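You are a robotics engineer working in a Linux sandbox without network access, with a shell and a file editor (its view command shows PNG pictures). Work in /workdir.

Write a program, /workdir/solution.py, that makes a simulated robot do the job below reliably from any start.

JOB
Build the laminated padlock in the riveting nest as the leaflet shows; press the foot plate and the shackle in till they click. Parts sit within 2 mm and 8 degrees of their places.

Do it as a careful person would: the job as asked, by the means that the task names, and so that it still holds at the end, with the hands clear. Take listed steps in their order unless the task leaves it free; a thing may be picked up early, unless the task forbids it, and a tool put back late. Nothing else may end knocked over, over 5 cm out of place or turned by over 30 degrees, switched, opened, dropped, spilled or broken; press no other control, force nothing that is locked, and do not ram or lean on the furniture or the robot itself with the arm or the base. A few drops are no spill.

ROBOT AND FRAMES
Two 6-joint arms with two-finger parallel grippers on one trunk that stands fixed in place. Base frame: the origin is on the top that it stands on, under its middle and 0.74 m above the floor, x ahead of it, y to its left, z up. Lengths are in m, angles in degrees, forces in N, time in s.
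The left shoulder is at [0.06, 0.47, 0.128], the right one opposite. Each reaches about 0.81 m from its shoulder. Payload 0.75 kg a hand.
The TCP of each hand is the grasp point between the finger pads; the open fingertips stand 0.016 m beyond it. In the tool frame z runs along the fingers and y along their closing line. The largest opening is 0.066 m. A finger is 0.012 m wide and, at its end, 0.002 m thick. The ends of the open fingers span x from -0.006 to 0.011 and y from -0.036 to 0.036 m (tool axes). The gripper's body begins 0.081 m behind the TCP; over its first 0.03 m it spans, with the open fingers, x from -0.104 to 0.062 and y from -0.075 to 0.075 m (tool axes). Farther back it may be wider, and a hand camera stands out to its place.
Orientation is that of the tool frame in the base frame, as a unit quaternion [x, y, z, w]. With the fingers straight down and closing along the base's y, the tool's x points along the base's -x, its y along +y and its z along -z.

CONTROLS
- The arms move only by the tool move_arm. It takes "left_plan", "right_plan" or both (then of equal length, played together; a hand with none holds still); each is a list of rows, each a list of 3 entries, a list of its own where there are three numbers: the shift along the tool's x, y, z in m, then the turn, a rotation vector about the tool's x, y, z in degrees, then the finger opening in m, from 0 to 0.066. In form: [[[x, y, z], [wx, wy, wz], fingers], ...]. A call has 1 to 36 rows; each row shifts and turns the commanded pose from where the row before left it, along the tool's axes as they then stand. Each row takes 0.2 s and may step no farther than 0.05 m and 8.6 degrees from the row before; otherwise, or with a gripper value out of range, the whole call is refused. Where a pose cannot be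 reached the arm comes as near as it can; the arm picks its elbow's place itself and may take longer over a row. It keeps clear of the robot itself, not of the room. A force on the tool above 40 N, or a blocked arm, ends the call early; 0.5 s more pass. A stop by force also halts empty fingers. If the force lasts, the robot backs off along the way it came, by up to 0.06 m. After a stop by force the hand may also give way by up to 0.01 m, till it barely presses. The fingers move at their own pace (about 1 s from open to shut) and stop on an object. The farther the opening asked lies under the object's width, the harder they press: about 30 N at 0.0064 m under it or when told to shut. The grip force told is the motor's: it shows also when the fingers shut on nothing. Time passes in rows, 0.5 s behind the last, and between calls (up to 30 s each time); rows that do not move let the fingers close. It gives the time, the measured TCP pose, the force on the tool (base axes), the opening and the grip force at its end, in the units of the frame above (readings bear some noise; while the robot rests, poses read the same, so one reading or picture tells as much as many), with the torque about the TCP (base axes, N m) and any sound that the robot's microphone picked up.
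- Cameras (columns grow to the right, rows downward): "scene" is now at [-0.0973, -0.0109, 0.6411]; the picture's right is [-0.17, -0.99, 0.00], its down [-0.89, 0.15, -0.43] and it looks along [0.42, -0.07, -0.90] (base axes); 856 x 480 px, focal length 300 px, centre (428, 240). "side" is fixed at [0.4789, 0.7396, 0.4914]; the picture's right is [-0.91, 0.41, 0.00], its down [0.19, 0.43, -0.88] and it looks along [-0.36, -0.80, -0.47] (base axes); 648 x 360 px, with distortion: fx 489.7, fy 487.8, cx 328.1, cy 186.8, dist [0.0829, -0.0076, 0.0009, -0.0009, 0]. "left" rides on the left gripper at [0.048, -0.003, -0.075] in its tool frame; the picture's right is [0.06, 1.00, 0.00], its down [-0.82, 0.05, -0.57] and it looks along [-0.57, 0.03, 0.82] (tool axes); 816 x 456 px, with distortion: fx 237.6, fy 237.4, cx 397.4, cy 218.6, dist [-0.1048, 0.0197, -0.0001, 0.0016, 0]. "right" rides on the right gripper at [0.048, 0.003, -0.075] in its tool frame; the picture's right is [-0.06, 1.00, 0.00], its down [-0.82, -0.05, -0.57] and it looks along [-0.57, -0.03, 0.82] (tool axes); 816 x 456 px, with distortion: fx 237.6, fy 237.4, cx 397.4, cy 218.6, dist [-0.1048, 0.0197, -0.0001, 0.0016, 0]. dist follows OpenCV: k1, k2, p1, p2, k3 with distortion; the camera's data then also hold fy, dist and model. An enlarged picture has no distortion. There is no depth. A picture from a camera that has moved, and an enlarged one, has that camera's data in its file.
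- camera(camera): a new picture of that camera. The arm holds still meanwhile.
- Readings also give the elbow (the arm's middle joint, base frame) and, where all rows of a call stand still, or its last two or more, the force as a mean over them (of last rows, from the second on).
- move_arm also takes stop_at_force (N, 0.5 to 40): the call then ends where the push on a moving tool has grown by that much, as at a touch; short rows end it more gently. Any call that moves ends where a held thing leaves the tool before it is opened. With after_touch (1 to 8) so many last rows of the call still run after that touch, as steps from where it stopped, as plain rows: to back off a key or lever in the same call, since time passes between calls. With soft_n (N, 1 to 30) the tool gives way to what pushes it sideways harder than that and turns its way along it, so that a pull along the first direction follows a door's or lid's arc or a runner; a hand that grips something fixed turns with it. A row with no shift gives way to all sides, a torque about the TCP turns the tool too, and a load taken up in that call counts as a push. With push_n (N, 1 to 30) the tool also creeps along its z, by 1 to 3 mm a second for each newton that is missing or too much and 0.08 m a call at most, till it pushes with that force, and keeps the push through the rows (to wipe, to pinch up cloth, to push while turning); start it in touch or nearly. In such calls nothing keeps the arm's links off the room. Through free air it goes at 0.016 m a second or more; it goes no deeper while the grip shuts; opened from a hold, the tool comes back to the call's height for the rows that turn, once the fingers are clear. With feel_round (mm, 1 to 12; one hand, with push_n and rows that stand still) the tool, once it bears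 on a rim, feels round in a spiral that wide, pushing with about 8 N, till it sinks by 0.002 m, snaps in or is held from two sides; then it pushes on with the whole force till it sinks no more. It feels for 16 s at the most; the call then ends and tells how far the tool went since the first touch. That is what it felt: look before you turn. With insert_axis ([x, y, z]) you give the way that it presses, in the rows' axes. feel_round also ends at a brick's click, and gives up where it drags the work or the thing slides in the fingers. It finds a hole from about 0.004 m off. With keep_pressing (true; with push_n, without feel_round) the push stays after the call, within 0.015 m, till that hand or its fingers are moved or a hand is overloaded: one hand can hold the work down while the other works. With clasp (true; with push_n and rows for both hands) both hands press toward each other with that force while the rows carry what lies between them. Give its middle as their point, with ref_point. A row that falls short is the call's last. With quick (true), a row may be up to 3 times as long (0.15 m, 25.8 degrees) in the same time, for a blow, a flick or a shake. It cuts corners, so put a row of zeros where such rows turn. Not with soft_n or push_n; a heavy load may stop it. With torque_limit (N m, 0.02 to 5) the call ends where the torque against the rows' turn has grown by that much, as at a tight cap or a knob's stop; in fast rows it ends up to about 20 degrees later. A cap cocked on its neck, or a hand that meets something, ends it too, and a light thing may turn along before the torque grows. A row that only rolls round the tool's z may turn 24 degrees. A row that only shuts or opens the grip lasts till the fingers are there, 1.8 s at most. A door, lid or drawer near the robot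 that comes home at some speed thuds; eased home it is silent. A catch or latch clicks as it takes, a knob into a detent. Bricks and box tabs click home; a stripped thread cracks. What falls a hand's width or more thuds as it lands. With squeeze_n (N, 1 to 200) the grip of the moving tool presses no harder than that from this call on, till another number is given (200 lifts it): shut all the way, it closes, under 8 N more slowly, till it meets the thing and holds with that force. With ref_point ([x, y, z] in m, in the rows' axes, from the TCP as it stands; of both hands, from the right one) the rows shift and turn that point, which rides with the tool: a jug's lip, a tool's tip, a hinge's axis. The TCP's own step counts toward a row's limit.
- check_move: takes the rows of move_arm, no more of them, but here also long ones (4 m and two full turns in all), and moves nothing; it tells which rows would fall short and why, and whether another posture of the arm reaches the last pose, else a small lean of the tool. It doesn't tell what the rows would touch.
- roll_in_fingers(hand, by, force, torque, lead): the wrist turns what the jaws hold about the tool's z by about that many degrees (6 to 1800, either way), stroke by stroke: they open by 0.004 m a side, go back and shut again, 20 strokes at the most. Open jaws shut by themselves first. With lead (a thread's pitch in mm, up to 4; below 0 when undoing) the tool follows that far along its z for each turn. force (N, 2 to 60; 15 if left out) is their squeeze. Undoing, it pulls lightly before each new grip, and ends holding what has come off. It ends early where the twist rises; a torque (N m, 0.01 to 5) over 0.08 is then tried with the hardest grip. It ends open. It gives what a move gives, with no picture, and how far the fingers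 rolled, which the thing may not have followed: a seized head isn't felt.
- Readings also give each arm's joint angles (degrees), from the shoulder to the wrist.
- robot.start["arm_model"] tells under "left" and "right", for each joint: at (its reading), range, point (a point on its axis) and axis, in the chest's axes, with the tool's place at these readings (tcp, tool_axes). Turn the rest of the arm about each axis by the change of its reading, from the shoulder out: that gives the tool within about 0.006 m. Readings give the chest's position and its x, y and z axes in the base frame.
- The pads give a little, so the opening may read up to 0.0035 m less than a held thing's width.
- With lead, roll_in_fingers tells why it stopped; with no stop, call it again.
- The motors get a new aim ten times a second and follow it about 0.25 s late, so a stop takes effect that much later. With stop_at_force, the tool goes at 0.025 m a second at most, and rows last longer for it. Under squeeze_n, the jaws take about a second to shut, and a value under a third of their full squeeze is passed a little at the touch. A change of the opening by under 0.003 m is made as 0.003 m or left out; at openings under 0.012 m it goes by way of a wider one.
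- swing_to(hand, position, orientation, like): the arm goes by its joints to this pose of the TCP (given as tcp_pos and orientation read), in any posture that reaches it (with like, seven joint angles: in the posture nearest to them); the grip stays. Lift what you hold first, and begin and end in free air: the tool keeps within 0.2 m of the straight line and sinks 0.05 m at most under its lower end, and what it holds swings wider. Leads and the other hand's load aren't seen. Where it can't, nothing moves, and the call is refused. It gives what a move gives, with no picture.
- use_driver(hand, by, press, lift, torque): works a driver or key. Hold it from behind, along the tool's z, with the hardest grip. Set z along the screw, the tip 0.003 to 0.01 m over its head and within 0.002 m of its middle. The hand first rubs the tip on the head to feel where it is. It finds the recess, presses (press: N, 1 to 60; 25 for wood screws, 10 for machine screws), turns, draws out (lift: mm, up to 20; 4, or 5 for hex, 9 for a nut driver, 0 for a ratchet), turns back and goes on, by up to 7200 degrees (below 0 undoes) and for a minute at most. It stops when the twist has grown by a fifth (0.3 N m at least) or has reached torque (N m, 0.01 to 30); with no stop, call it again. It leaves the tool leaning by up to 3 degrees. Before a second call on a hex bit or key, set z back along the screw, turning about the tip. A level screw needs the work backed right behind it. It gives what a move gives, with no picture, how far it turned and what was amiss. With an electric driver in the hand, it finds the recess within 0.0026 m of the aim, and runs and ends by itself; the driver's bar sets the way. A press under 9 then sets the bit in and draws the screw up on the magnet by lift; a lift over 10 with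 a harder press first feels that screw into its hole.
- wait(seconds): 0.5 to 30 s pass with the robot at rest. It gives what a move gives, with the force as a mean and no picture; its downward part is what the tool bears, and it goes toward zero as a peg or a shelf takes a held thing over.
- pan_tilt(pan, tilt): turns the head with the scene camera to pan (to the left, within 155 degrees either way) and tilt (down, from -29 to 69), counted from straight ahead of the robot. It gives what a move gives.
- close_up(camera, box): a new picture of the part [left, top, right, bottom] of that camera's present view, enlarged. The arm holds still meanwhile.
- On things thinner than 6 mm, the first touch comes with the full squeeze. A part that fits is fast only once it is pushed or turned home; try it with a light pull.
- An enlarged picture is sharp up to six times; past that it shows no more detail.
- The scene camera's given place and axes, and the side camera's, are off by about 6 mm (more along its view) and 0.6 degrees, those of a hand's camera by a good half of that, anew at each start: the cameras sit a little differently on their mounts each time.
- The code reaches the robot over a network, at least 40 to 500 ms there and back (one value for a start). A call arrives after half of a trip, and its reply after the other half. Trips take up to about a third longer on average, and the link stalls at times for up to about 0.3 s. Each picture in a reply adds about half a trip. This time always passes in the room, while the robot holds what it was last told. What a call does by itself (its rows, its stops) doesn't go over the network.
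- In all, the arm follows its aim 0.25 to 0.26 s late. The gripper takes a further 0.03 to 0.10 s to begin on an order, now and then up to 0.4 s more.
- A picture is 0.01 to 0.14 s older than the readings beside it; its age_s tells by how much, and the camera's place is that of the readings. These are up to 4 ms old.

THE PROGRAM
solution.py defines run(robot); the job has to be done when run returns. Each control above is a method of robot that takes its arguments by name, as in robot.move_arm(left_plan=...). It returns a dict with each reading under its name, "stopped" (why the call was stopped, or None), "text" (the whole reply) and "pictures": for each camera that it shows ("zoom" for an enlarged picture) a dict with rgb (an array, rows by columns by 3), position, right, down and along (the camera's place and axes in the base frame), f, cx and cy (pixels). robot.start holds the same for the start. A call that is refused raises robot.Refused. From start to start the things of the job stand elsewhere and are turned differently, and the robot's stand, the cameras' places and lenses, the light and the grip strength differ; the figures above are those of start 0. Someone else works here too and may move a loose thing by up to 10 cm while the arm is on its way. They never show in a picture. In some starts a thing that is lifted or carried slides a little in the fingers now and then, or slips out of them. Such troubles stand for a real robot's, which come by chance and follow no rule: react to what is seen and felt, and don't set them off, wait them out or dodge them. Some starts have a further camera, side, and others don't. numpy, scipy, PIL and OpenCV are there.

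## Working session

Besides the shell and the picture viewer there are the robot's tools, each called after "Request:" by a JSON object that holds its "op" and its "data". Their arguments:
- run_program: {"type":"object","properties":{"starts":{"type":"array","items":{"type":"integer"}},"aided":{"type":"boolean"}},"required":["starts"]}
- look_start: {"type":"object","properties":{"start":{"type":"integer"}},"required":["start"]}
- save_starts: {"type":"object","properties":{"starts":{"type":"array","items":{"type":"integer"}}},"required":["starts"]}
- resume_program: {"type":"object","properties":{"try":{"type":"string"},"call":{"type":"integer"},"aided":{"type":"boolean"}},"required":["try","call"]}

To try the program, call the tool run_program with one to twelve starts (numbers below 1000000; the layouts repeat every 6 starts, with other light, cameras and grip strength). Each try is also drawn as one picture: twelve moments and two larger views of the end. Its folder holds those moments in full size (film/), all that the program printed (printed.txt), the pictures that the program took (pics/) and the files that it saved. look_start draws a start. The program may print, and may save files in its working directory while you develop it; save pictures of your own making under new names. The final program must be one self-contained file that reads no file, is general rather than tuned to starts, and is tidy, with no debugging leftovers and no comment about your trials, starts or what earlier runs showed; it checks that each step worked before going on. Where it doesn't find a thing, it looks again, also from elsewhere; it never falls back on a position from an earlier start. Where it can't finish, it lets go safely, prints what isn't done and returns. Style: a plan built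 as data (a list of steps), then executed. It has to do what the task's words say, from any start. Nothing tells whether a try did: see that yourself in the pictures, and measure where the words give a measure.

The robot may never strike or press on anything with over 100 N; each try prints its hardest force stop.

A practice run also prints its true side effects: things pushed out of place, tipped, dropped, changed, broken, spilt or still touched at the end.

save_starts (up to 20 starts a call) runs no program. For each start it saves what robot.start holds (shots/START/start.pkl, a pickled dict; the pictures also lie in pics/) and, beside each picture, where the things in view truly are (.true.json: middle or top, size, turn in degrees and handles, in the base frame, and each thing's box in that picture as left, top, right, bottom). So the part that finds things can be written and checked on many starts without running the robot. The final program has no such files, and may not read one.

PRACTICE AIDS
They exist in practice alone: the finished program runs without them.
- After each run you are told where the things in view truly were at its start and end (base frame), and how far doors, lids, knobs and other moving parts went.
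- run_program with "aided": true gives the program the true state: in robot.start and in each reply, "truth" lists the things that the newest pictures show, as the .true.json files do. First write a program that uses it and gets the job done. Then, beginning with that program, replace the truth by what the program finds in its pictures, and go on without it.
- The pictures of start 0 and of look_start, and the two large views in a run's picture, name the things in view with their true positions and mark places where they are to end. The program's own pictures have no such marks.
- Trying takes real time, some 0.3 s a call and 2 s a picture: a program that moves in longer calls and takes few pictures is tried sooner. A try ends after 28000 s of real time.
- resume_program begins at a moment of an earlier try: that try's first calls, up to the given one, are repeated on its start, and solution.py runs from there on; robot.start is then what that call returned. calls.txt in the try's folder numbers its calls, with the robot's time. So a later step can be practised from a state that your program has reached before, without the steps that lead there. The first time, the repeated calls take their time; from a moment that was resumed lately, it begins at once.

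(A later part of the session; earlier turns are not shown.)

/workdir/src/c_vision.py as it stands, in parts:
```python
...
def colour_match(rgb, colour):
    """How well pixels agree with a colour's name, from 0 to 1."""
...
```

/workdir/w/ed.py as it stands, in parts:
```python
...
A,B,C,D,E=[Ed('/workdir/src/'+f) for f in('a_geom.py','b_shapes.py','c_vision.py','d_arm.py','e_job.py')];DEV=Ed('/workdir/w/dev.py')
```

```bash
cd /workdir && sed -n 335,500p src/e_job.py
```

```text
            tile = carry(inverse(camera_pose(lens)), corners((x - 140, y - 245, 0), (x + 140, y + 245, 0)))
            picture = self.link.close_up("scene", lens, tile)
            yield View(picture, camera_pose(picture)), (x, y), (130, 240)

    def hand_views(self):
        for arm, x, y in product(self.arms, (280, 130), (280, 90)):
            self.use(arm)
            self.travel(self.natural(upright(x, y * arm.side, 190, 90)))
            middle = (x - 20, y * arm.side)
            yield arm.look(carry(upright(*middle), slab(150, 130, 0))), middle, (150, 130)

    def survey(self, step=None, attempt=0, kind="nest"):
        """Finds the nest and the loose parts, looking from elsewhere too till that kind is among them."""
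        self.clear()
        counts = (Counter(step.kind for step in PLAN if step.action == "put") + Counter(nest=int(self.nest is None))
                  - Counter(part.kind for part in self.built))
        solids = self.rests + [part.solid(4) for part in self.built + self.ghosts]
        for pan in (0, 30, -30, None):
            found = identify(list(self.hand_views() if pan is None else self.head_views(pan)), counts, solids)
            if any(part.kind == kind for part in found):
                break
        else:
            self.loose += [Part(kind, part.pose, True, part.trail) for part in self.ghosts if part.kind == kind]
            self.ghosts = []
            raise Setback(f"no {kind} in sight")
        self.loose = [part for part in found if part.kind != "nest"]
        if self.nest is None:
            self.nest = next(part.pose for part in found if part.kind == "nest")
            self.rests = [carry(self.nest, block(61, 37, 0, 19)), *rests(self.loose)]

    def calibrate(self, step, attempt):
        """Each arm learns what its readings are off by, from seeing the empty nest from several sides."""
        shape = SHAPES["nest"]
        for arm in sorted(self.arms, key=lambda arm: arm is not self.arm):
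            self.use(arm)
            nest, count = self.natural(self.nest), 0
            for k, (x, y, z, yaw) in enumerate([(30, 20, 135, 0), (40, 25, 115, 55), (40, -5, 115, -55), (15, 5, 70, 0)]):
                goal = upright(nest[0, 3] + x + 8 * attempt, nest[1, 3] + y * arm.side, z, yaw_of(nest) + yaw * arm.side)
                if k == 0:
                    self.travel(goal)
                    arm.find_fingers()
                elif k < 3 or count:
                    arm.move(goal)
                reach, turn = (10, 3) if count > 1 else (35, 12)
                match = arm.look(carry(nest, shape.box(reach + 4))).locate(
                    shape, variants(nest, (8, -8, 16, -16), 5), (5, 5, 8, 4, 4, 4), reach, turn)
                if match.score > SURE - 0.04 * attempt:
                    arm.learn(match.pose, nest, (0.5, 0.5, 0.5, 0.3, 0.3, 0.3))
                    count += 1
            if count < 2:
                raise Setback("the hand's camera doesn't find the nest")

    def view_nest(self):
        """A picture of the nest, what hides parts of it, and where the nest is in it."""
        view = self.arm.look(carry(self.nest, corners((-62, -38, 15), (62, 38, 50))))
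        solids = [Part(self.load.part.kind, self.arm.pose() @ self.load.held).body()] if self.load else []
        match = view.locate(SHAPES["nest"], [self.nest], (1.5, 1.5, 1.5, 0.5, 0.5, 1), 5, 2,
                            solids + [part.body() for part in self.built])
        return view, solids, match.pose if match.score > SEEN else self.nest

    def sight(self, part, reach, turn):
        """Corrects a loose part's pose, and tells how plainly it shows there.

        A large one that lies flat also tells the arm its height and lean.
        """
        arm = self.arm
        if part.fallen:
            shape, guesses, spread = SHAPES[part.kind], variants(part.pose, (4, -4), 5), (2.5, 2.5, 2.5, 3, 3, 3)
        else:
            shape, heights = waiting(part.kind)
            rises = [z + rise - part.pose[2, 3] for z in heights for rise in {0, 6 * shape.large, -6 * shape.large}]
            guesses = variants(part.pose, rises, 3 * shape.large)
            spread = (2.5, 2.5, 2.5, 1.5, 1.5, 3) if shape.large else (2, 2, 1.2, 0.6, 0.6, 3)
        view = (self.look_round if part.fallen else arm.look)(carry(part.pose, shape.box(reach + 4)))
        match = view.locate(shape, guesses, spread, reach, turn)
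        if match.score > SEEN and part.fallen:
            part.pose = self.grounded(part, view, match).pose
        elif match.score > SEEN:
            from_hand = inverse(arm.pose()) @ match.pose
            flat = levelled(match.pose, min(heights, key=lambda z: abs(z - match.pose[2, 3])))
            if shape.large and match.score > PLAIN and np.all(np.abs(gap(match.pose, flat)) < (1, 1, 5, 3, 3, 1)):
                arm.learn(match.pose, flat, (50, 50, 0.5, 0.35, 0.35, 50))
            part.pose = arm.pose() @ from_hand
            part.fallen = tilt_of(part.pose) > 4
            part.pose = part.pose if part.fallen else levelled(part.pose)
        return match.score

    def look_round(self, points):
        """A close-up of these points, with what is fixed near them as solids."""
        view, middle = self.arm.look(points), points.mean(axis=0)[:2]
        view.strict = True
        view.solids += [solid for solid in self.rests + [part.body() for part in self.built]
                        if np.linalg.norm(solid[:, :2] - middle, axis=1).min() < 120]
        return view

    def peer(self, place, reach, turn):
        """A picture of what lies round a place, from another side at each turn."""
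        over = upright(*place)
        self.use(min(self.arms, key=lambda arm: arm.chain.polar(over)[1] - 50 * (arm is self.arm)))
        sides = [over @ upright(yaw=self.arm.chain.polar(over)[0] + 180 + yaw) for yaw in (40, -40, 100, -100)]
        hands = [side @ frame((back, 0, 0), (0, lean, 0)) @ upright(z=CLEAR + 10)
                 for (lean, back), side in product(((0, 45), (0, 0), (-20, 0), (0, -60)), sides)]
        hands = [hand for hand in hands if self.allows(self.arm, hand, WIDE)][:4] or hands[-1:]
        self.arm.grip(WIDE)
        self.travel(hands[turn % len(hands)])
        return self.look_round(column(*place, (reach, 0, 30)))

    def support(self, part, place, reach):
        """The greatest height at which a part can lie on something so near a place."""
        points = self.obstacles(but=part)[len(self.posts):]
        return (points[np.linalg.norm(points[:, :2] - place, axis=1) < reach, 2] + 3).max(initial=0)

    def grounded(self, part, view, match):
        """A match, fitted anew along the line of sight if the part would float or lie in the bench."""
        shape, pose = SHAPES[part.kind], turned_up(part.kind, match.pose)
        low = lowest(pose, shape.skin)
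        rise = np.clip(low, 0, self.support(part, shape.place(pose), max(shape.size) / 2 + 20)) - low
        if abs(rise) < 2:
            return Match(pose, match.score)
        guess = at_height(pose, view.camera[:3, 3], pose[2, 3] + rise)
        return view.vetted(shape, view.fit(shape, guess, (1.2, 1.2, 1.2, 4, 4, 4), tries=12))

    def astray(self, part, seat, matches):
        """The matches that are neither in the part's seat nor of a like part that lies where it belongs."""
        shape = SHAPES[part.kind]
        known = [(seat, 5)] + [(other.pose, 5 if other in self.built else 28) for other in self.loose + self.built
                               if SHAPES[other.kind].size == shape.size and not other.fallen]
        settled = [match for match in matches if any(lies_at(match.pose, *place) for place in known)]
        return ranked(match for match in matches if match.score > FAINT and not any(
            other.score >= match.score and np.hypot(*gap(other.pose, match.pose)[:2]) < shape.size[0] / 3
            for other in settled))

    def hunt(self, part, seat):
        """Finds a fallen part near where it may have got to, in pictures from two sides or more."""
        shape, views, best, lead = SHAPES[part.kind], [], Match(part.pose, 0.0), SEEN
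        places = list(part.trail or [shape.place(part.pose)]) * 2
        while places and best.score < PLAIN:
            place, matches = places.pop(0), []
            view = self.peer(place, 70 + shape.size[0] / 2, len(views))
            heights = np.arange(0, min(self.support(part, place, 100), 60) + 8, 15)
            for tilt in range(0, 91, 15):
                matches += [self.grounded(part, view, match) for match in view.sweep(shape, place, 70, tilt, heights)]
                seeds = self.astray(part, seat, matches)[:6]
                if shape.large and seeds and seeds[0].score > SURE:
                    break
            for other, other_seeds in views:
                pairs = [(view, seed, other) for seed in other_seeds] + [(other, seed, view) for seed in seeds]
                best = best_of([best, *self.astray(part, seat, [
                    self.grounded(part, here, here.confirm(shape, seed, there)) for here, seed, there in pairs])])
            views.append((view, seeds))
            if seeds and seeds[0].score > lead:
                lead, places = seeds[0].score + 0.03, [shape.place(seeds[0].pose), *places]
        if best.score < SEEN:
            self.miss(part)
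        part.pose, part.trail = best.pose, ()

    def miss(self, part):
        self.loose.remove(part)
        self.ghosts.append(part)
        raise Setback("it isn't where it was")

    # taking a part

    def choose(self, parts, arms, grasps):
        """The safest way to bring a hand to one of these parts, as arm, part and grasp."""
        options = []
```

```bash
cd /workdir && cat src/c_vision.py src/d_arm.py
```

```text
# ---------------------------------------------------------------- finding a shape in a picture

# Scores of a thing that may be there, is there, shows well, needs no second try.
FAINT, SEEN, PLAIN, SURE = 0.33, 0.55, 0.7, 0.78
HUES = {"blue": (218, 25, 0.4), "red": (0, 10, 0.42), "orange": (23, 10, 0.57),    # hue, its spread, strength
        "gold": (46, 14, 0.4), "wood": (33, 12, 0.35)}


def colour_match(rgb, colour):
    """How well pixels agree with a colour's name, from 0 to 1."""
    hue, strength, light = cv2.split(cv2.cvtColor(rgb.astype(np.float32), cv2.COLOR_RGB2HSV))
    if colour in HUES:
        middle, spread, least = HUES[colour]
        glare = np.clip((light - 205) / 40, 0, 1)
        return (np.exp(-0.5 * (wrap(hue - middle) / (spread + 8 * glare)) ** 4)
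                * np.clip(1 + 7 * (strength - least + 0.2 * glare), 0, 1))
    if colour == "any":
        return np.ones_like(hue)
    return np.clip(2 - 7 * strength, 0, 1)


@dataclass
class Match:
    pose: np.ndarray
    score: float        # share of its edges that are there


def best_of(matches):
    return max(matches, key=lambda match: match.score)


def ranked(matches):
    return sorted(matches, key=lambda match: -match.score)


class View:
    """An undistorted picture with its camera's pose. Solids, given by their corners, hide parts of it."""

    def __init__(self, picture, camera, solids=()):
        self.rgb, self.camera, self.solids = np.ascontiguousarray(picture["rgb"]), camera, solids
        self.focal, self.centre = picture["f"], np.array([picture["cx"], picture["cy"]], float)
        self.strict = False     # whether a thing has to be mostly in sight, and a small one to fill its outline
        level = max(float(np.median(self.rgb)), 30.0)
        self.tone = cv2.GaussianBlur(np.sqrt(self.rgb.astype(np.float32) * (90 / level) + 6), (0, 0), 0.8)

    def hulls(self, solids):
        return [hull(carry(inverse(self.camera), solid)) for solid in [*self.solids, *solids]]

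    def pixels(self, points):
        """Where points of the camera's frame show."""
        return points[..., :2] / points[..., 2:] * self.focal + self.centre

    def inside(self, pixels):
        return np.all((pixels > 2) & (pixels < np.array(self.rgb.shape[1::-1]) - 3), axis=-1)

    @staticmethod
    def sample(image, pixels):
        return cv2.remap(image, pixels.astype(np.float32), None, cv2.INTER_LINEAR,
                         borderMode=cv2.BORDER_REPLICATE)

    def search(self, shape, guess, reach, yaws, cell, solids=(), count=1):
        """The best placings of a shape when a guess is shifted on the level and turned by these yaws."""
        level = upright(*carry(guess, (0, 0, shape.level)), yaw_of(guess))
        ahead_of_lens = inverse(self.camera) @ level
        eye = inverse(ahead_of_lens)[:3, 3]

        def flatten(points):
            return (eye - (points - eye) * eye[2] / (points[:, 2:] - eye[2]))[:, :2] / cell

        stencils, turns = [], [upright(yaw=yaw) @ inverse(level) @ guess for yaw in yaws]
        for turn in turns:
            points, along = shape.seen_from(carry(inverse(turn), eye))
            at, ahead = flatten(carry(turn, points)), flatten(carry(turn, points + 0.1 * along))
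            normal = (unit(ahead - at) @ (1j, -1)) ** 2
            stencils.append((np.rint(at).astype(int), normal, np.rint(flatten(carry(turn, shape.spots))).astype(int)))
        pad = max(np.abs(np.vstack([at, spots])).max() for at, _, spots in stencils) + 1
        steps = np.ceil(np.broadcast_to(reach, 2) / cell).astype(int)
        x, y = np.meshgrid(*[np.arange(-half, half + 1) * cell for half in steps + pad])
        plane = carry(ahead_of_lens, np.dstack([x, y, 0 * x]))
        pixels = self.pixels(plane)
        blur = 0.4 * cell * self.focal / ahead_of_lens[2, 3]
        tone = self.sample(cv2.GaussianBlur(self.tone, (0, 0), blur) if blur > 0.8 else self.tone, pixels)
        slope = ((np.gradient(tone, axis=1) + 1j * np.gradient(tone, axis=0)) ** 2).sum(axis=2)
        shown = self.inside(pixels) & ~hidden(plane.reshape(-1, 3), self.hulls(solids)).reshape(x.shape)
        slope *= shown / (np.abs(slope) + 0.06)
        field = cv2.GaussianBlur(np.dstack([slope.real, slope.imag]).astype(np.float32), (0, 0), 0.8)
        tint = np.where(shown, colour_match(self.sample(self.rgb, pixels), shape.colour), 0.5)
        scores, (across, along) = [], 2 * steps + 1
        for at, normal, spots in stencils:
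            stencil = np.zeros((2 * pad + 1, 2 * pad + 1, 2), np.float32)
            np.add.at(stencil, (at[:, 1] + pad, at[:, 0] + pad), np.c_[normal.real, normal.imag] / max(len(at), 60))
            colour = np.mean([tint[v:v + along, u:u + across] for u, v in spots + pad], axis=0)
            scores.append(cv2.matchTemplate(field, stencil, cv2.TM_CCORR) * (0.4 + 0.6 * colour))
        scores, found = np.array(scores), []
        apart = int(min(shape.size[:2]) / 2 / cell)
        for _ in range(count):
            k, v, u = np.unravel_index(np.argmax(scores), scores.shape)
            found.append(Match(level @ upright(*((u, v) - steps) * cell) @ turns[k], float(scores[k, v, u])))
            scores[:, max(v - apart, 0):v + apart + 1, max(u - apart, 0):u + apart + 1] = 0
        return found

    def edge_offsets(self, pixels, normals, reach):
        """Distance along each normal to the likeliest edge, and how plain that edge is."""
        steps = np.arange(-reach - 1, reach + 2)
        line = pixels[:, None] + normals[:, None] * steps[:, None]
        tone = sum(self.sample(self.tone, line + k * normals[:, None, ::-1] * (1, -1)) for k in (-2, 0, 2))
        slope = np.linalg.norm(tone[:, 2:] - tone[:, :-2], axis=2) / 6
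        before, here, after = slope[:, :-2], slope[:, 1:-1], slope[:, 2:]
        peaks = np.sqrt(here) * (here > before) * (here >= after)
        best = np.argmax(peaks * np.exp(-0.5 * (steps[2:-2] / (0.6 * reach)) ** 2), axis=1)
        a, b, c, peak = (values[np.arange(len(best)), best] for values in (before, here, after, peaks))
        offset = steps[2:-2][best] + np.clip(0.5 * (a - c) / np.minimum(a - 2 * b + c, -1e-6), -0.5, 0.5)
        return offset, (peak > 0) * b ** 2 / (b ** 2 + 0.1 ** 2)

    def fit(self, shape, guess, spread, solids=(), tries=24):
        """The best fit of a shape's edges near a guess.

        spread tells how far the guess may be off: three lengths and three angles in its own frame.
        """
        guess, hulls = inverse(self.camera) @ guess, self.hulls(solids)
        dice, middle = np.random.default_rng(0), np.array([0, 0, shape.level])
        ray = unit(inverse(guess)[:3, 3] - middle)
        best = Match(guess, 0.0)
        for k in range(tries):
            chance = dice.normal(size=6) * spread * (0.7 if k else 0)
            start = guess @ frame(middle + ray * chance[2] + np.r_[np.clip(chance[:2], -0.6, 0.6), 0], chance[3:])
            match = self.refine(shape, start @ frame(-middle), guess, spread, (2.5, 1.2, 0.7)[k % 3], hulls)
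            best = best_of([best, match])
        return Match(self.camera @ best.pose, best.score)

    def locate(self, shape, guesses, spread, reach, turn, solids=()):
        """Fits a shape at the first guess, and searches ever more widely round all of them while that is poor."""
        yaws, cell = np.arange(-turn, turn + 1, 3), 1.0 if shape.large else 0.6
        match = self.fit(shape, guesses[0], spread, solids)
        for group in (guesses[:1], guesses[1:]):
            if match.score < SURE:
                rough = ranked(self.search(shape, guess, reach, yaws, cell, solids)[0] for guess in group)
                match = best_of([match, *(self.fit(shape, found.pose, spread, solids) for found in rough[:4])])
        twins = [other for other in SHAPES.values()
                 if other is not shape and (other.size, other.colour) == (shape.size, shape.colour)]
        if any(self.fit(twin, match.pose, spread, solids, tries=3).score > match.score + 0.03 for twin in twins):
            match.score /= 2
        return self.vetted(shape, match)

    def sweep(self, shape, place, reach, tilt, heights):
        """The likeliest poses of a shape that lies tilted by so much near a place, on something so high."""
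        yaws, cell = (np.arange(0, 360, 6), 1.5) if shape.large else (np.arange(0, 360, 15), 1.0)
        rough, ways = [], np.linspace(0, 180, max(1, round(12 * np.sin(np.radians(tilt)))), endpoint=False)
        for way, z in product(ways, heights):
            tipped = frame(turn=(0, tilt, 0)) @ upright(yaw=way)
            guess = upright(*place - shape.place(tipped), z - lowest(tipped, shape.skin)) @ tipped
            rough += self.search(shape, guess, reach, yaws, cell, count=3)
        return [self.vetted(shape, self.fit(shape, found.pose, (5, 5, 5, 7, 7, 7), tries=12))
                for found in ranked(rough)[:8]]

    def confirm(self, shape, match, other):
        """A match from another view, fitted in this one, with the mean of both scores."""
        guesses = [at_height(match.pose, other.camera[:3, 3], match.pose[2, 3] + rise) for rise in (0, 4, -4, 8, -8)]
        again = self.locate(shape, guesses, (3, 3, 3, 4, 4, 4), 5, 3)
        return Match(again.pose, (match.score + again.score) / 2)

    def vetted(self, shape, match):
        """The match, marked down if the shape doesn't have its own colour there."""
        pose = inverse(self.camera) @ match.pose
        if self.strict and not shape.large and match.score > 0:
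            around = np.ones(self.rgb.shape[:2], np.uint8)
            cv2.fillConvexPoly(around, cv2.convexHull(self.pixels(carry(pose, shape.skin)).round().astype(np.int32)), 0)
            away = cv2.distanceTransform(around, cv2.DIST_L2, 3) * pose[2, 3] / self.focal
            within, beyond = (colour_match(self.rgb[region][None], shape.colour).mean()
                              for region in (away == 0, abs(away - 1.6) < 0.9))
            tint = within - 2 * beyond - 0.1
        else:
            tint = colour_match(self.sample(self.rgb, self.pixels(carry(pose, shape.spots))[None]), shape.colour).mean()
        return Match(match.pose, match.score * float(np.clip(0.5 + tint, 0, 1)))

    def refine(self, shape, pose, guess, spread, slack, hulls):
        """Draws a shape's edges onto those within slack of them. Poses are in the camera's frame."""
        stiffness = np.diag(1 / np.array(spread, float) ** 2)
        scale = self.focal / pose[2, 3]
        for reach in np.rint(np.geomspace(max(slack * scale, 4), 3, 7)).astype(int):
            points, along = shape.seen_from(inverse(pose)[:3, 3])
            seen = carry(pose, points)
            keep = self.inside(self.pixels(seen)) & ~hidden(seen, hulls)
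            if keep.sum() < 16:
                return Match(guess, 0.0)
            points, along = points[keep], along[keep]
            pixels = self.pixels(seen[keep])
            normals = unit(self.pixels(carry(pose, points + 0.01 * along)) - pixels)[:, ::-1] * (1, -1)
            offset, plain = self.edge_offsets(pixels, normals, reach)
            targets = pixels + normals * offset[:, None]
            for _ in range(3):
                seen = carry(pose, points)
                miss = ((targets - self.pixels(seen)) * normals).sum(axis=1)
                pull = np.c_[normals, -(normals * seen[:, :2]).sum(axis=1) / seen[:, 2]]
                pull = (pull * self.focal / seen[:, 2:]) @ pose[:3, :3]
                jacobian = np.c_[pull, np.radians(np.cross(points, pull))]
                noise = max(reach / 3, 0.1 * scale)
                weight = plain / (1 + (miss / noise) ** 2) ** 2 / (3 * noise) ** 2
                step = np.linalg.solve(jacobian.T @ (jacobian * weight[:, None]) + stiffness,
                                       jacobian.T @ (weight * miss) - stiffness @ twist(inverse(guess) @ pose))
                pose = pose @ frame(step[:3], step[3:])
        strain = np.sum((twist(inverse(guess) @ pose) / spread) ** 2)
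        there = np.sum(plain * np.exp(-(miss / max(1.3, 0.25 * scale)) ** 2))
        return Match(pose, float(there / max(keep.sum(), 0.65 * self.strict * len(keep)) - 0.003 * strain))


# ---------------------------------------------------------------- the robot

HAND = frame((2.5, 0, 16), (180, 0, 0))     # the hand's frame in the tool's
WIDE = 66.0
BODY = np.array([(x, side * y, z) for x, y in ((-104, 20), (-20, 75), (20, 75), (64, 25))
                 for side in (1, -1) for z in (97, 200)], float)


class Setback(Exception):
    """A step didn't work and may be tried again."""


class Unreachable(Setback):
    """The arm can't take up a pose."""


class Link:
    """The robot with its latest readings."""

    def __init__(self, robot):
        self.robot, self.state, self.clicks = robot, dict(robot.start), 0

    def call(self, control, **arguments):
        try:
            reply = getattr(self.robot, control)(**arguments)
        except self.robot.Refused as refusal:
            raise Unreachable(str(refusal)) from None
        self.state.update(reply)
        self.clicks += any(sound in str(reply.get("heard")) for sound in ("snap", "click"))
        return reply

    def close_up(self, camera, lens, points):
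        """An enlarged picture that takes in these points of the camera's frame."""
        matrix = np.array([[lens["f"], 0, lens["cx"]], [0, lens.get("fy", lens["f"]), lens["cy"]], [0, 0, 1]])
        bent = np.array(lens.get("dist", np.zeros(5)), float)
        pixels = cv2.projectPoints(points, np.zeros(3), np.zeros(3), matrix, bent)[0][:, 0]
        size = np.array(lens["rgb"].shape[1::-1], float) - 1
        half = size / 2 * np.clip((np.ptp(pixels, axis=0) / size).max(), 1 / 6, 0.95)
        middle = np.clip((pixels.min(axis=0) + pixels.max(axis=0)) / 2, half, size - half)
        box = np.maximum(np.r_[middle - half, middle + half], 0).tolist()
        return self.call("close_up", camera=camera, box=box)["pictures"]["zoom"]


def camera_pose(picture):
    return from_axes(np.c_[picture["right"], picture["down"], picture["along"]],
                     1000 * np.array(picture["position"]))


class Chain:
    """Where an arm's six joints put its hand."""
    JOINTS = [0, 1, 3, 4, 5, 6]

    def __init__(self, model, chest):
        self.home = np.array(model["at"])[self.JOINTS]
        self.low, self.high = np.array(model["range"])[self.JOINTS].T
        self.points = 1000 * (np.array(model["point"])[self.JOINTS] + chest)
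        self.axes = unit(np.array(model["axis"])[self.JOINTS])
        self.hand = from_axes(np.array(model["tool_axes"]).T, 1000 * (np.array(model["tcp"]) + chest)) @ HAND

    def pose_and_rates(self, angles):
        pose, axes, points = np.eye(4), [], []
        for axis, point, turn in zip(self.axes, self.points, angles - self.home):
            axes.append(pose[:3, :3] @ axis)
            points.append(carry(pose, point))
            joint = frame(turn=axis * turn)
            joint[:3, 3] = point - joint[:3, :3] @ point
            pose = pose @ joint
        pose = pose @ self.hand
        return pose, np.c_[np.radians(np.cross(axes, pose[:3, 3] - points)), axes].T

    def pose(self, angles):
        return self.pose_and_rates(angles)[0]

    def solve(self, goal, angles):
        for _ in range(40):
            pose, rates = self.pose_and_rates(angles)
            step = np.linalg.solve(rates.T @ rates + 1e-4 * np.eye(6), rates.T @ gap(pose, goal))
            angles = angles + step / max(1, np.abs(step).max() / 20)
            if np.abs(step).max() < 1e-4:
                break
        return angles

    def permits(self, angles):
        """Whether all joints are well within their stops, with the wrist bent."""
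        return np.all((angles > self.low + 4) & (angles < self.high - 4)) and angles[4] > 15

    def polar(self, pose):
        """Bearing and distance of a pose, seen from the shoulder."""
        x, y = pose[:2, 3] - self.points[0, :2]
        return np.degrees(np.arctan2(y, x)), np.hypot(x, y)


class Arm:
    """One arm with its camera.

    Its joints sag, and stick till their aim is some way ahead of them. The arm keeps track of
    both, and of what its readings are off by, so that moves are given as true poses.
    """
    STILL = np.array([0.03, 0.04, 0.06, 0.15, 0.1, 0.15])       # smaller joint moves are left out
    RUN_UP = np.array([0.7, -1.3, -1.3, 0, 0, 1.5])             # enough to get every joint sliding
    DOUBT = np.array([2, 0.7, 0.7, 3, 3, 3, 1, 1, 1.5, 0.6, 0.6, 0.6, 6, 6, 4])

    def __init__(self, link, name):
        self.link, self.name, self.side = link, name, 1 if name == "left" else -1
        self.chain = Chain(link.state["arm_model"][name], np.array(link.state["chest position"]))
        self.lens = link.state["pictures"][name]
        self.mount = inverse(self.reading()) @ camera_pose(self.lens)
        self.error = np.zeros(15)       # of the six joints, the hand's pose and the shoulder's place
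        self.sightings = []
        self.lead = np.zeros((2, 6))    # what each joint needs beyond the rule, going down and going up
        self.opening, self.gripped = WIDE, 0.0      # the opening asked for, and the width of what it holds
        self.aim = self.aim_for(self.angles(), np.zeros(6))
        self.origin = self.angles()     # where its last swing began

    def reading(self):
        state = self.link.state
        return from_axes(Rotation.from_quat(state[self.name + "_orientation"]).as_matrix(),
                         1000 * np.array(state[self.name + "_tcp_pos"])) @ HAND

    def angles(self):
        return self.chain.solve(self.reading(), np.array(self.link.state[self.name + "_joint angles"])[Chain.JOINTS])

    def width(self):
        return 1000 * self.link.state[self.name + "_opening"]

    def pose(self, angles=None):
        joints, shift, turn, shoulder = np.split(self.error, [6, 9, 12])
        angles = self.angles() if angles is None else angles
        return frame(shoulder) @ self.chain.pose(angles + joints) @ frame(shift, turn)

    def solve(self, goal):
        """The joint readings that bring the hand to a pose."""
        joints, shift, turn, shoulder = np.split(self.error, [6, 9, 12])
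        bearing = self.chain.polar(goal)[0]
        waist, roll = np.sign(self.chain.axes[[0, 5], 2]) * (bearing, wrap(yaw_of(goal) - bearing - 180))
        goal = frame(-shoulder) @ goal @ inverse(frame(shift, turn))
        return self.chain.solve(goal, np.array([waist, 10, 100, 0, 70, roll])) - joints

    def reaches(self, goal):
        angles = self.solve(goal)
        return self.chain.permits(angles) and np.abs(gap(self.pose(angles), goal)).max() < 0.1

    def learn(self, seen, truly, spread):
        """Takes in that what it sees at one pose truly stands at another, within this spread."""
        self.sightings.append((self.angles(), inverse(self.pose()) @ seen, truly, np.array(spread, float)))
        for _ in range(3):
            rows, misses = [np.diag(1 / self.DOUBT)], [-self.error / self.DOUBT]
            for angles, from_hand, place, allowed in self.sightings:
                hand = self.pose(angles)
                rates = np.c_[self.chain.pose_and_rates(angles + self.error[:6])[1],
                              np.kron(np.eye(2), hand[:3, :3]), np.eye(6, 3)]
                rates[:3] += np.radians(np.cross(rates[3:].T, hand[:3, :3] @ from_hand[:3, 3])).T
                miss = gap(hand @ from_hand, place)
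                weight = 1 / np.sqrt(allowed ** 2 + (miss / 2) ** 2)
                rows.append(rates * weight[:, None])
                misses.append(miss * weight)
            self.error = self.error + np.linalg.lstsq(np.vstack(rows), np.hstack(misses), rcond=None)[0]

    def aim_for(self, angles, sense):
        """The aim that brings each joint to its angle going up (1) or down (-1), or holds it there (0)."""
        sag = -self.chain.pose_and_rates(angles)[1][2] * (0, 0.125, 0.09, 0, 0, 0)
        slack = np.array([0.17, 0.05, 0.05, 0.12, 0.15, 0.2]) + 0.6 * np.abs(sag)
        return angles - sag + sense * slack + ((1 - sense) * self.lead[0] + (1 + sense) * self.lead[1]) / 2

    def swing(self, aim):
        if np.any((aim < self.chain.low) | (aim > self.chain.high)):
            raise Unreachable("a joint would pass its stop")
        tool, self.origin = self.chain.pose(aim) @ inverse(HAND), self.angles()
        stopped = self.link.call("swing_to", hand=self.name, position=(tool[:3, 3] / 1000).tolist(),
                                 orientation=Rotation.from_matrix(tool[:3, :3]).as_quat().tolist(),
                                 like=np.insert(aim, 2, 0).tolist())["stopped"]
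        self.aim = self.angles() if stopped else aim
        if self.gripped and self.width() < max(self.gripped - 2, 0.3):
            self.grip(0)
            if not self.gripped:
                raise Setback("it slipped out of the fingers")
        return stopped

    def trail(self):
        """Places that the hand passed over in its last swing, backward from where it is."""
        count = 1 + round(np.hypot(*gap(self.pose(), self.pose(self.origin))[:2]) / 90)
        return tuple(self.pose(angles)[:2, 3] for angles in np.linspace(self.angles(), self.origin, count))

    def go(self, angles, free=True):
        """Brings the joints to these readings. In free air it learns from how far they miss."""
        way = angles - self.angles()
        sense = np.sign(way) * (np.abs(way) > self.STILL)
        stopped = self.swing(self.aim_for(angles, sense))
        if free and not stopped:
            miss = np.clip(angles - self.angles(), -0.5, 0.5) * (np.abs(way) > 0.3)
            self.lead = np.clip(self.lead + 0.4 * miss * np.array([sense < 0, sense > 0]), -0.55, 0.55)

    def move(self, goal, free=True):
        self.go(self.solve(goal), free)

    def rest(self):
        """Takes the strain off all joints where they stand."""
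        self.swing(self.aim_for(self.angles(), np.zeros(6)))

    def land(self, goal, within, slant=(0, 0)):
        """Comes down to a pose with a run-up, till it is within these distances along the hand's axes."""
        angles = self.solve(goal)
        rates, run_up = self.chain.pose_and_rates(angles)[1], self.RUN_UP.copy()
        run_up[3:5] = -np.linalg.solve(rates[:2, 3:5], rates[:2] @ run_up)
        run_up *= max(1.0, 11 / max(rates[2] @ run_up, 4))
        run_up[3:5] += np.linalg.solve(rates[:2, 3:5], slant) * (rates[2] @ run_up)
        for _ in range(4):
            self.go(angles + run_up)
            self.go(angles)
            miss = twist(inverse(goal) @ self.pose())[:3]
            if np.all(np.abs(miss) < within):
                break
        return miss

    def lowered(self, angles, by):
        """The readings with the hand that much lower by the shoulder alone."""
        return angles - np.eye(6)[1] * by / self.chain.pose_and_rates(angles)[1][2, 1]

    def rise(self, by):
        """Moves straight up, or by the shoulder alone where the hand can't keep its lean."""
        goal = raised(self.pose(), by)
        self.go(self.solve(goal) if self.reaches(goal) else self.lowered(self.angles(), -by), free=False)

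    def sink(self, by):
        """Moves down by the shoulder alone, which keeps the hand on its way better than all joints do."""
        self.swing(self.aim_for(self.lowered(self.angles(), by), np.eye(6)[1] * np.sign(by)))

    def shake(self, radius, press=0.0):
        """Runs the fingertips twice round a small level circle, pressing down by so much."""
        middle, aims = self.lowered(self.angles(), press), []
        rates = np.linalg.norm(self.chain.pose_and_rates(middle)[1][:2], axis=0) + 1e-6
        for k in range(17):
            way = np.array([np.cos(k * np.pi / 4), 0, 0, 0, np.sin(k * np.pi / 4), 0]) * (k < 16)
            aims.append(self.aim_for(middle + way * radius / rates, way + np.eye(6)[1] * np.sign(press)))
        tools = [self.chain.pose(aim) for aim in [self.aim, *aims]]
        self.rows([twist(HAND @ inverse(before) @ after @ inverse(HAND)) for before, after in zip(tools, tools[1:])])
        self.aim = aims[-1]

    def rows(self, steps, **options):
        """Plays shifts and turns, given in the tool's axes."""
        plan = [[(step[:3] / 1000).tolist(), step[3:].tolist(), self.opening / 1000] for step in steps]
        self.link.call("move_arm", **{self.name + "_plan": plan}, **options)

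    def grip(self, opening, **options):
        self.opening = float(np.clip(opening, 0, WIDE))
        self.rows(np.zeros((1, 6)), **options)
        self.gripped = self.width() if opening == 0 and self.width() > 0.3 else 0.0

    def look(self, points):
        """A close-up of points given in the base frame."""
        picture = self.link.close_up(self.name, self.lens, carry(inverse(self.pose() @ self.mount), points))
        return View(picture, self.pose() @ self.mount,
                    [carry(self.pose(), finger(self.width(), side, 0.7)) for side in (1, -1)])

    def find_fingers(self):
        """Measures where the camera sits from how it sees the open fingers."""
        shape, hand = fingers(self.width()), self.pose()
        view = self.look(carry(hand, corners((-15, -45, -5), (10, 45, 20))))
        view.solids = []
        rough = ranked(view.search(shape, hand @ upright(z=z), 13, [0], 0.5)[0] for z in range(-16, 17, 2))
        match = best_of(view.fit(shape, found.pose, (2, 2, 2, 0.7, 0.7, 0.7), tries=12) for found in rough[:6])
        if match.score < 0.85:
            raise Setback("the camera doesn't make out the fingers")
        self.mount = inverse(match.pose) @ view.camera
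```

```bash
cd /workdir && cat w/dev.py; echo -----; cat w/x41.py; echo -----; cat w/x42.py; echo ----; cat mk.sh tr.sh; cat w/t45.py; cat w/ed.py
```

```text
# ---- development hooks
import pickle, time, sys, traceback
LOG=[];NP=[0];BASE=[0];VERBOSE=[]
np.set_printoptions(precision=1,suppress=True,linewidth=200)
def ncalls(): return BASE[0]+sum(l['t']=='call' for l in LOG)
def say(*a): VERBOSE.append('%d '%ncalls()+' '.join(str(x) for x in a))
_call=Link.call
def call(self,control,**kw):
    try: r=_call(self,control,**kw)
    except Unreachable as e:
        say('REFUSED',control,e);LOG.append(dict(t='refused',control=control,kw=kw));raise
    if r['pictures']: NP[0]+=1
    LOG.append(dict(t='call',control=control,kw={k:v for k,v in kw.items() if not k.endswith('_plan')},npic=NP[0],r={k:v for k,v in r.items() if k not in('pictures','text') and (k!='truth' or r['pictures'])}))
    if r['stopped']: say('STOPPED',r['stopped']);print('STOPPED',ncalls(),r['stopped'])
    if r.get('heard'): say('HEARD',r['heard'])
    return r
Link.call=call
_go=Arm.go
def go(self,angles,free=True):
    q0=self.angles();lead=self.lead.copy()
    _go(self,angles,free)
    LOG.append(dict(t='move',arm=self.name,q0=q0,goal=angles,q=self.angles(),aim=self.aim.copy(),lead=lead,free=free,miss=twist(inverse(self.pose(angles))@self.pose()),n=ncalls()))
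Arm.go=go
_vinit=View.__init__
def vinit(self,picture,camera,solids=()):
    _vinit(self,picture,camera,solids);self.n=ncalls();self.key=(picture['f'],picture['cx'],picture['cy'],list(picture['position']))
View.__init__=vinit
_fit=View.fit
def fit(self,shape,guess,spread,solids=(),tries=24):
    m=_fit(self,shape,guess,spread,solids,tries);f=sys._getframe(1)
    while f.f_code.co_name in('locate','<listcomp>','<genexpr>','g','ranked','best_of'): f=f.f_back
    tag=f.f_code.co_name
    kind=next((k for k,s in SHAPES.items() if s is shape),'fingers')
    LOG.append(dict(t='sight',kind=kind,guess=guess,pose=m.pose,score=m.score,sol=[*self.solids,*solids],camera=self.camera,spread=spread,tag=tag,n=self.n,key=self.key))
    if tag not in('identify','sweep','confirm','grounded'): say(' ',tag,kind,'%.2f'%m.score,twist(inverse(guess)@m.pose))
    return m
View.fit=fit
def traced(cls,name,fmt):
    f=getattr(cls,name)
    def g(self,*a,**k):
        r=f(self,*a,**k);t=fmt(self,r,*a,**k)
        if t is not None: say(' ',name,t)
        return r
    setattr(cls,name,g)
traced(Arm,'land',lambda s,r,*a,**k:r)
traced(View,'confirm',lambda s,r,sh,m,o:'%.2f+%.2f '%(m.score,2*r.score-m.score)+str(r.pose[:3,3])+' tilt %d'%tilt_of(r.pose) if r.score>.5 else None)
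traced(Job,'hunt',lambda s,r,p,seat:(p.kind,p.pose[:3,3],'tilt %d'%tilt_of(p.pose)))
traced(Job,'sight',lambda s,r,p,*a:(p.kind,'%.2f'%r,p.pose[:3,3],p.fallen))
traced(Job,'put_aside',lambda s,r:(s.loose[-1].pose[:3,3],'tilt %d'%tilt_of(s.loose[-1].pose)))
traced(Arm,'shake',lambda s,r,*a,**k:(a,k))
traced(Job,'above',lambda s,r,seat:twist(inverse(seat)@s.arm.pose()@s.load.held))
traced(Job,'holding',lambda s,r:None if r else 'NO %.1f'%s.arm.width())
traced(Job,'measure_load',lambda s,r:(twist(s.load.held@s.load.grasp.hand),round(s.arm.width(),1)))
traced(Job,'survey',lambda s,r,*a,**k:' '.join('%s(%d,%d,%d)'%(p.kind[:2]+p.kind[-2:],*p.pose[:2,3],yaw_of(p.pose)) for p in [Part('nest',s.nest)]+s.loose))
traced(Job,'calibrate',lambda s,r,*a:[x.error for x in s.arms])
_take=Job.take
def take(self,arm,part,grasp):
    hs=grasp.on(part.pose,part.floor);h=hs[1];b,d=arm.chain.polar(h)
    say('TAKE',arm.name,part.kind,part.pose[:3,3],'r%d roll%d lean%d side%d rel%d'%(d,wrap(yaw_of(h)-b-180),-np.degrees(np.arcsin(h[2,0])),57*h[2,1],tilt_of(grasp.hand)),'w',grasp.width,grasp.builds,'doubt %.0f room %.0f'%(grasp.doubt,clearance(hs,grasp.opening,self.obstacles(part))))
    _take(self,arm,part,grasp)
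Job.take=take
_setback=Setback.__init__
def setback(self,*a): say('SETBACK',*a);_setback(self,*a)
Setback.__init__=setback
def enc(o,memo):
    if isinstance(o,(Job,Link,Arm,Chain,Part,Load,Grasp)):
        if id(o) in memo: return('REF',id(o))
        memo.add(id(o));return('OBJ',id(o),type(o).__name__,{k:enc(v,memo) for k,v in o.__dict__.items() if k!='robot'})
    if isinstance(o,dict): return {k:(np.zeros(v.shape[:2]+(0,)) if k=='rgb' else enc(v,memo)) for k,v in o.items() if k not in('truth','text')}
    if isinstance(o,list): return [enc(v,memo) for v in o]
    return o
def dec(o,memo):
    if isinstance(o,tuple) and o and isinstance(o[0],str):
        if o[0]=='REF': return memo[o[1]]
        if o[0]=='OBJ':
            x=memo[o[1]]=object.__new__(globals()[o[2]]);x.__dict__.update({k:dec(v,memo) for k,v in o[3].items()});return x
    if isinstance(o,dict): return {k:dec(v,memo) for k,v in o.items()}
    if isinstance(o,list): return [dec(v,memo) for v in o]
    return o
STATES={}
_perform=Job.perform
def perform(self,step):
    i=[k for k,s in enumerate(PLAN) if s is step][0]
    if i<FIRST[0] or i>LAST[0]: return
    STATES[i]=(ncalls(),pickle.dumps(enc(self,set())));say('STEP',i,step.action,step.kind,step.z,'t=%d cpu=%d'%(self.link.state['clock'],time.process_time()))
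    _perform(self,step)
Job.perform=perform
FIRST=[0];LAST=[99];RESUME=[None]
_init=Job.__init__
def init(self,robot):
    if not RESUME[0]: return _init(self,robot)
    run_,i=RESUME[0];n,blob=pickle.load(open('/workdir/runs/%s/log.pkl'%run_,'rb'))['states'][i]
    self.__dict__.update(dec(pickle.loads(blob),{}).__dict__);self.link.robot=robot;BASE[0]=n;FIRST[0]=i
    print('restored clock',self.link.state['clock'],robot.start['clock'])
Job.__init__=init
_run=run
def run(robot):
    try: _run(robot)
    except Exception: say(traceback.format_exc());print(traceback.format_exc()[-500:])
    finally:
        pickle.dump(dict(log=LOG,states=STATES,start={k:v for k,v in robot.start.items() if k!='pictures'}),open('log.pkl','wb'))
        open('trace.txt','w').write('\n'.join(VERBOSE)+'\n')
-----

# injected drops on the way to the nest
DROPS=[];NOW=[None]
_enter=Job.enter
def enter(self,step):
    i=[k for k,s in enumerate(PLAN) if s is step][0]
    if i in DROPS: DROPS.remove(i);NOW[0]=RNG.uniform(-0.3,1.15)
    return _enter(self,step)
Job.enter=enter
_swing=Arm.swing
def swing(self,aim):
    if NOW[0] is not None and (NOW[0]<0 or np.hypot(*gap(self.chain.pose(aim),self.chain.pose(self.aim))[:2])>30):
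        f,NOW[0]=min(1,NOW[0]) if NOW[0]>0 else -NOW[0]/.3,None;o=self.angles();g=self.gripped
        _swing(self,self.aim+f*(aim-self.aim));say('DROP',self.pose()[:3,3]);print('DROP',ncalls())
        self.grip(self.width()+8);self.grip(0);self.gripped=g
        try: return _swing(self,aim)
        finally: self.origin=o
    return _swing(self,aim)
Arm.swing=swing
_run2=_run
def _run(robot):
    global RNG
    RNG=np.random.default_rng(int(abs(robot.start['left_tcp_pos'][0])*1e5+abs(robot.start['right_tcp_pos'][2])*1e7)+int(robot.start['pictures']['scene']['rgb'].sum()%1000 if 'scene' in robot.start['pictures'] else 0))
    DROPS.extend(PICK());print('drops',DROPS)
    _run2(robot)
def PICK(): return [18,int(RNG.choice([2,3,3])),int(RNG.choice([8,9,10,14,15,16]))]
-----

RESUME[0]=('037_start40',14);LAST[0]=14
_init2=Job.__init__
def init2(self,robot):
    _init2(self,robot);FIRST[0]=13
    for p in self.loose+self.built: p.trail=()
    for a in self.arms: a.origin=a.angles()
    d=self.built.pop();d.fallen=True;self.loose.append(d)
Job.__init__=init2
----
#!/bin/bash
# usage: mk.sh file...   (library + dev hooks + experiment)
cd /workdir; cat src/[a-e]_*.py w/dev.py "$@" > solution.py; python3 -c "import ast;ast.parse(open('solution.py').read())"
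#!/bin/bash
# usage: tr.sh run from to [extra exclusion regex]
grep -vE "hunt [a-z]|  above|view_nest|sight [a-z]|measure_load [a-z]${4:+|$4}" /workdir/runs/$1/trace.txt | awk -v a=$2 -v b=$3 '$1>=a && $1<=b' | sed -e 's/array(//g; s/np\.//g; s/  */ /g' | cut -c1-140
from lib import *
run=rundir('038_start40');L=getlog(run)['log'];ims=[]
for l in L:
    if l['t']=='sight' and l['tag']=='inspect' and l['kind']=='dog':
        v=viewof(run,l);g0=l['guess']
        nest=max((x for x in L if x['t']=='sight' and x['n']==l['n'] and x['kind']=='nest'),key=lambda x:x['score'])['pose']
        v.solids=v.solids[:2];v.strict=True
        for kind,g in (('dog',g0),('dog',g0@upright(20.8)),('cam',g0@upright(10.4))):
            S=SHAPES[kind]
            sol=[carry(nest@upright(z=36.5),SHAPES['latch plate'].box())]+([Part('cam',nest@upright(z=36.5)).body()] if kind=='dog' else [])
            m=v.vetted(S,v.fit(S,g,(0.7,0.7,3,2,2,1.5),sol,tries=36))
            mid=np.array([0,0,S.size[2]/2])
            T=best_of(v.vetted(S,v.fit(S,g@frame(mid+(p/30,0,1),(0,p,0))@frame(-mid),(1.5,0.7,1.5,2,10,1.5),sol,tries=12)) for p in (-80,-55,-30,30,55,80))
            print(l['n'],kind,'new %.2f'%m.score,twist(inverse(g)@m.pose)[:3].round(1),'tipped %.2f'%T.score,twist(frame(-mid)@inverse(g)@T.pose@frame(mid)))
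        S=SHAPES['dog'];v.solids+=sol+[Part('cam',nest@upright(z=36.5)).body()]
        M=ranked(m for t in range(0,91,15) for m in v.sweep(S,g0[:2,3],10,t,(0,15,30,45,60)))
        for m in M[:4]:
            print('   %.2f'%m.score,twist(frame(-mid)@inverse(g0)@facing(m.pose,yaw_of(g0))@frame(mid)))
            ims.append(label(crop(v,draw(v,S,m.pose,up=2),S,g0,260,2,5),'%.2f'%m.score))
mont(ims,'/workdir/w/m.png',4)
class Ed:
    def __init__(s,f): s.f=f;s.t=open(f).read()
    def __call__(s,a,b,n=1):
        assert s.t.count(a)==n,(a,s.t.count(a)); s.t=s.t.replace(a,b); open(s.f,'w').write(s.t); return s
    def span(s,a,b,new):
        i=s.t.index(a);j=s.t.index(b,i);s.t=s.t[:i]+new+s.t[j:];open(s.f,'w').write(s.t);return s
A,B,C,D,E=[Ed('/workdir/src/'+f) for f in('a_geom.py','b_shapes.py','c_vision.py','d_arm.py','e_job.py')];DEV=Ed('/workdir/w/dev.py')
```

```bash
cd /workdir/w && cat > e1.py <<'EOF'
from ed import *
C('''            within, beyond = (colour_match(self.rgb[region][None], shape.colour).mean()
                              for region in (away == 0, abs(away - 1.6) < 0.9))
''','''            tints = colour_match(self.rgb, shape.colour)
            within, beyond = (tints[region].sum() / (region.sum() + 1) for region in (away == 0, abs(away - 1.6) < 0.9))
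''')
EOF
python3 e1.py; cd ..; ./mk.sh; df -h /workdir | tail -1; du -sh runs
```

```text
/dev/vda        252G  2.7G   79G   4% /
1.2G	runs
```

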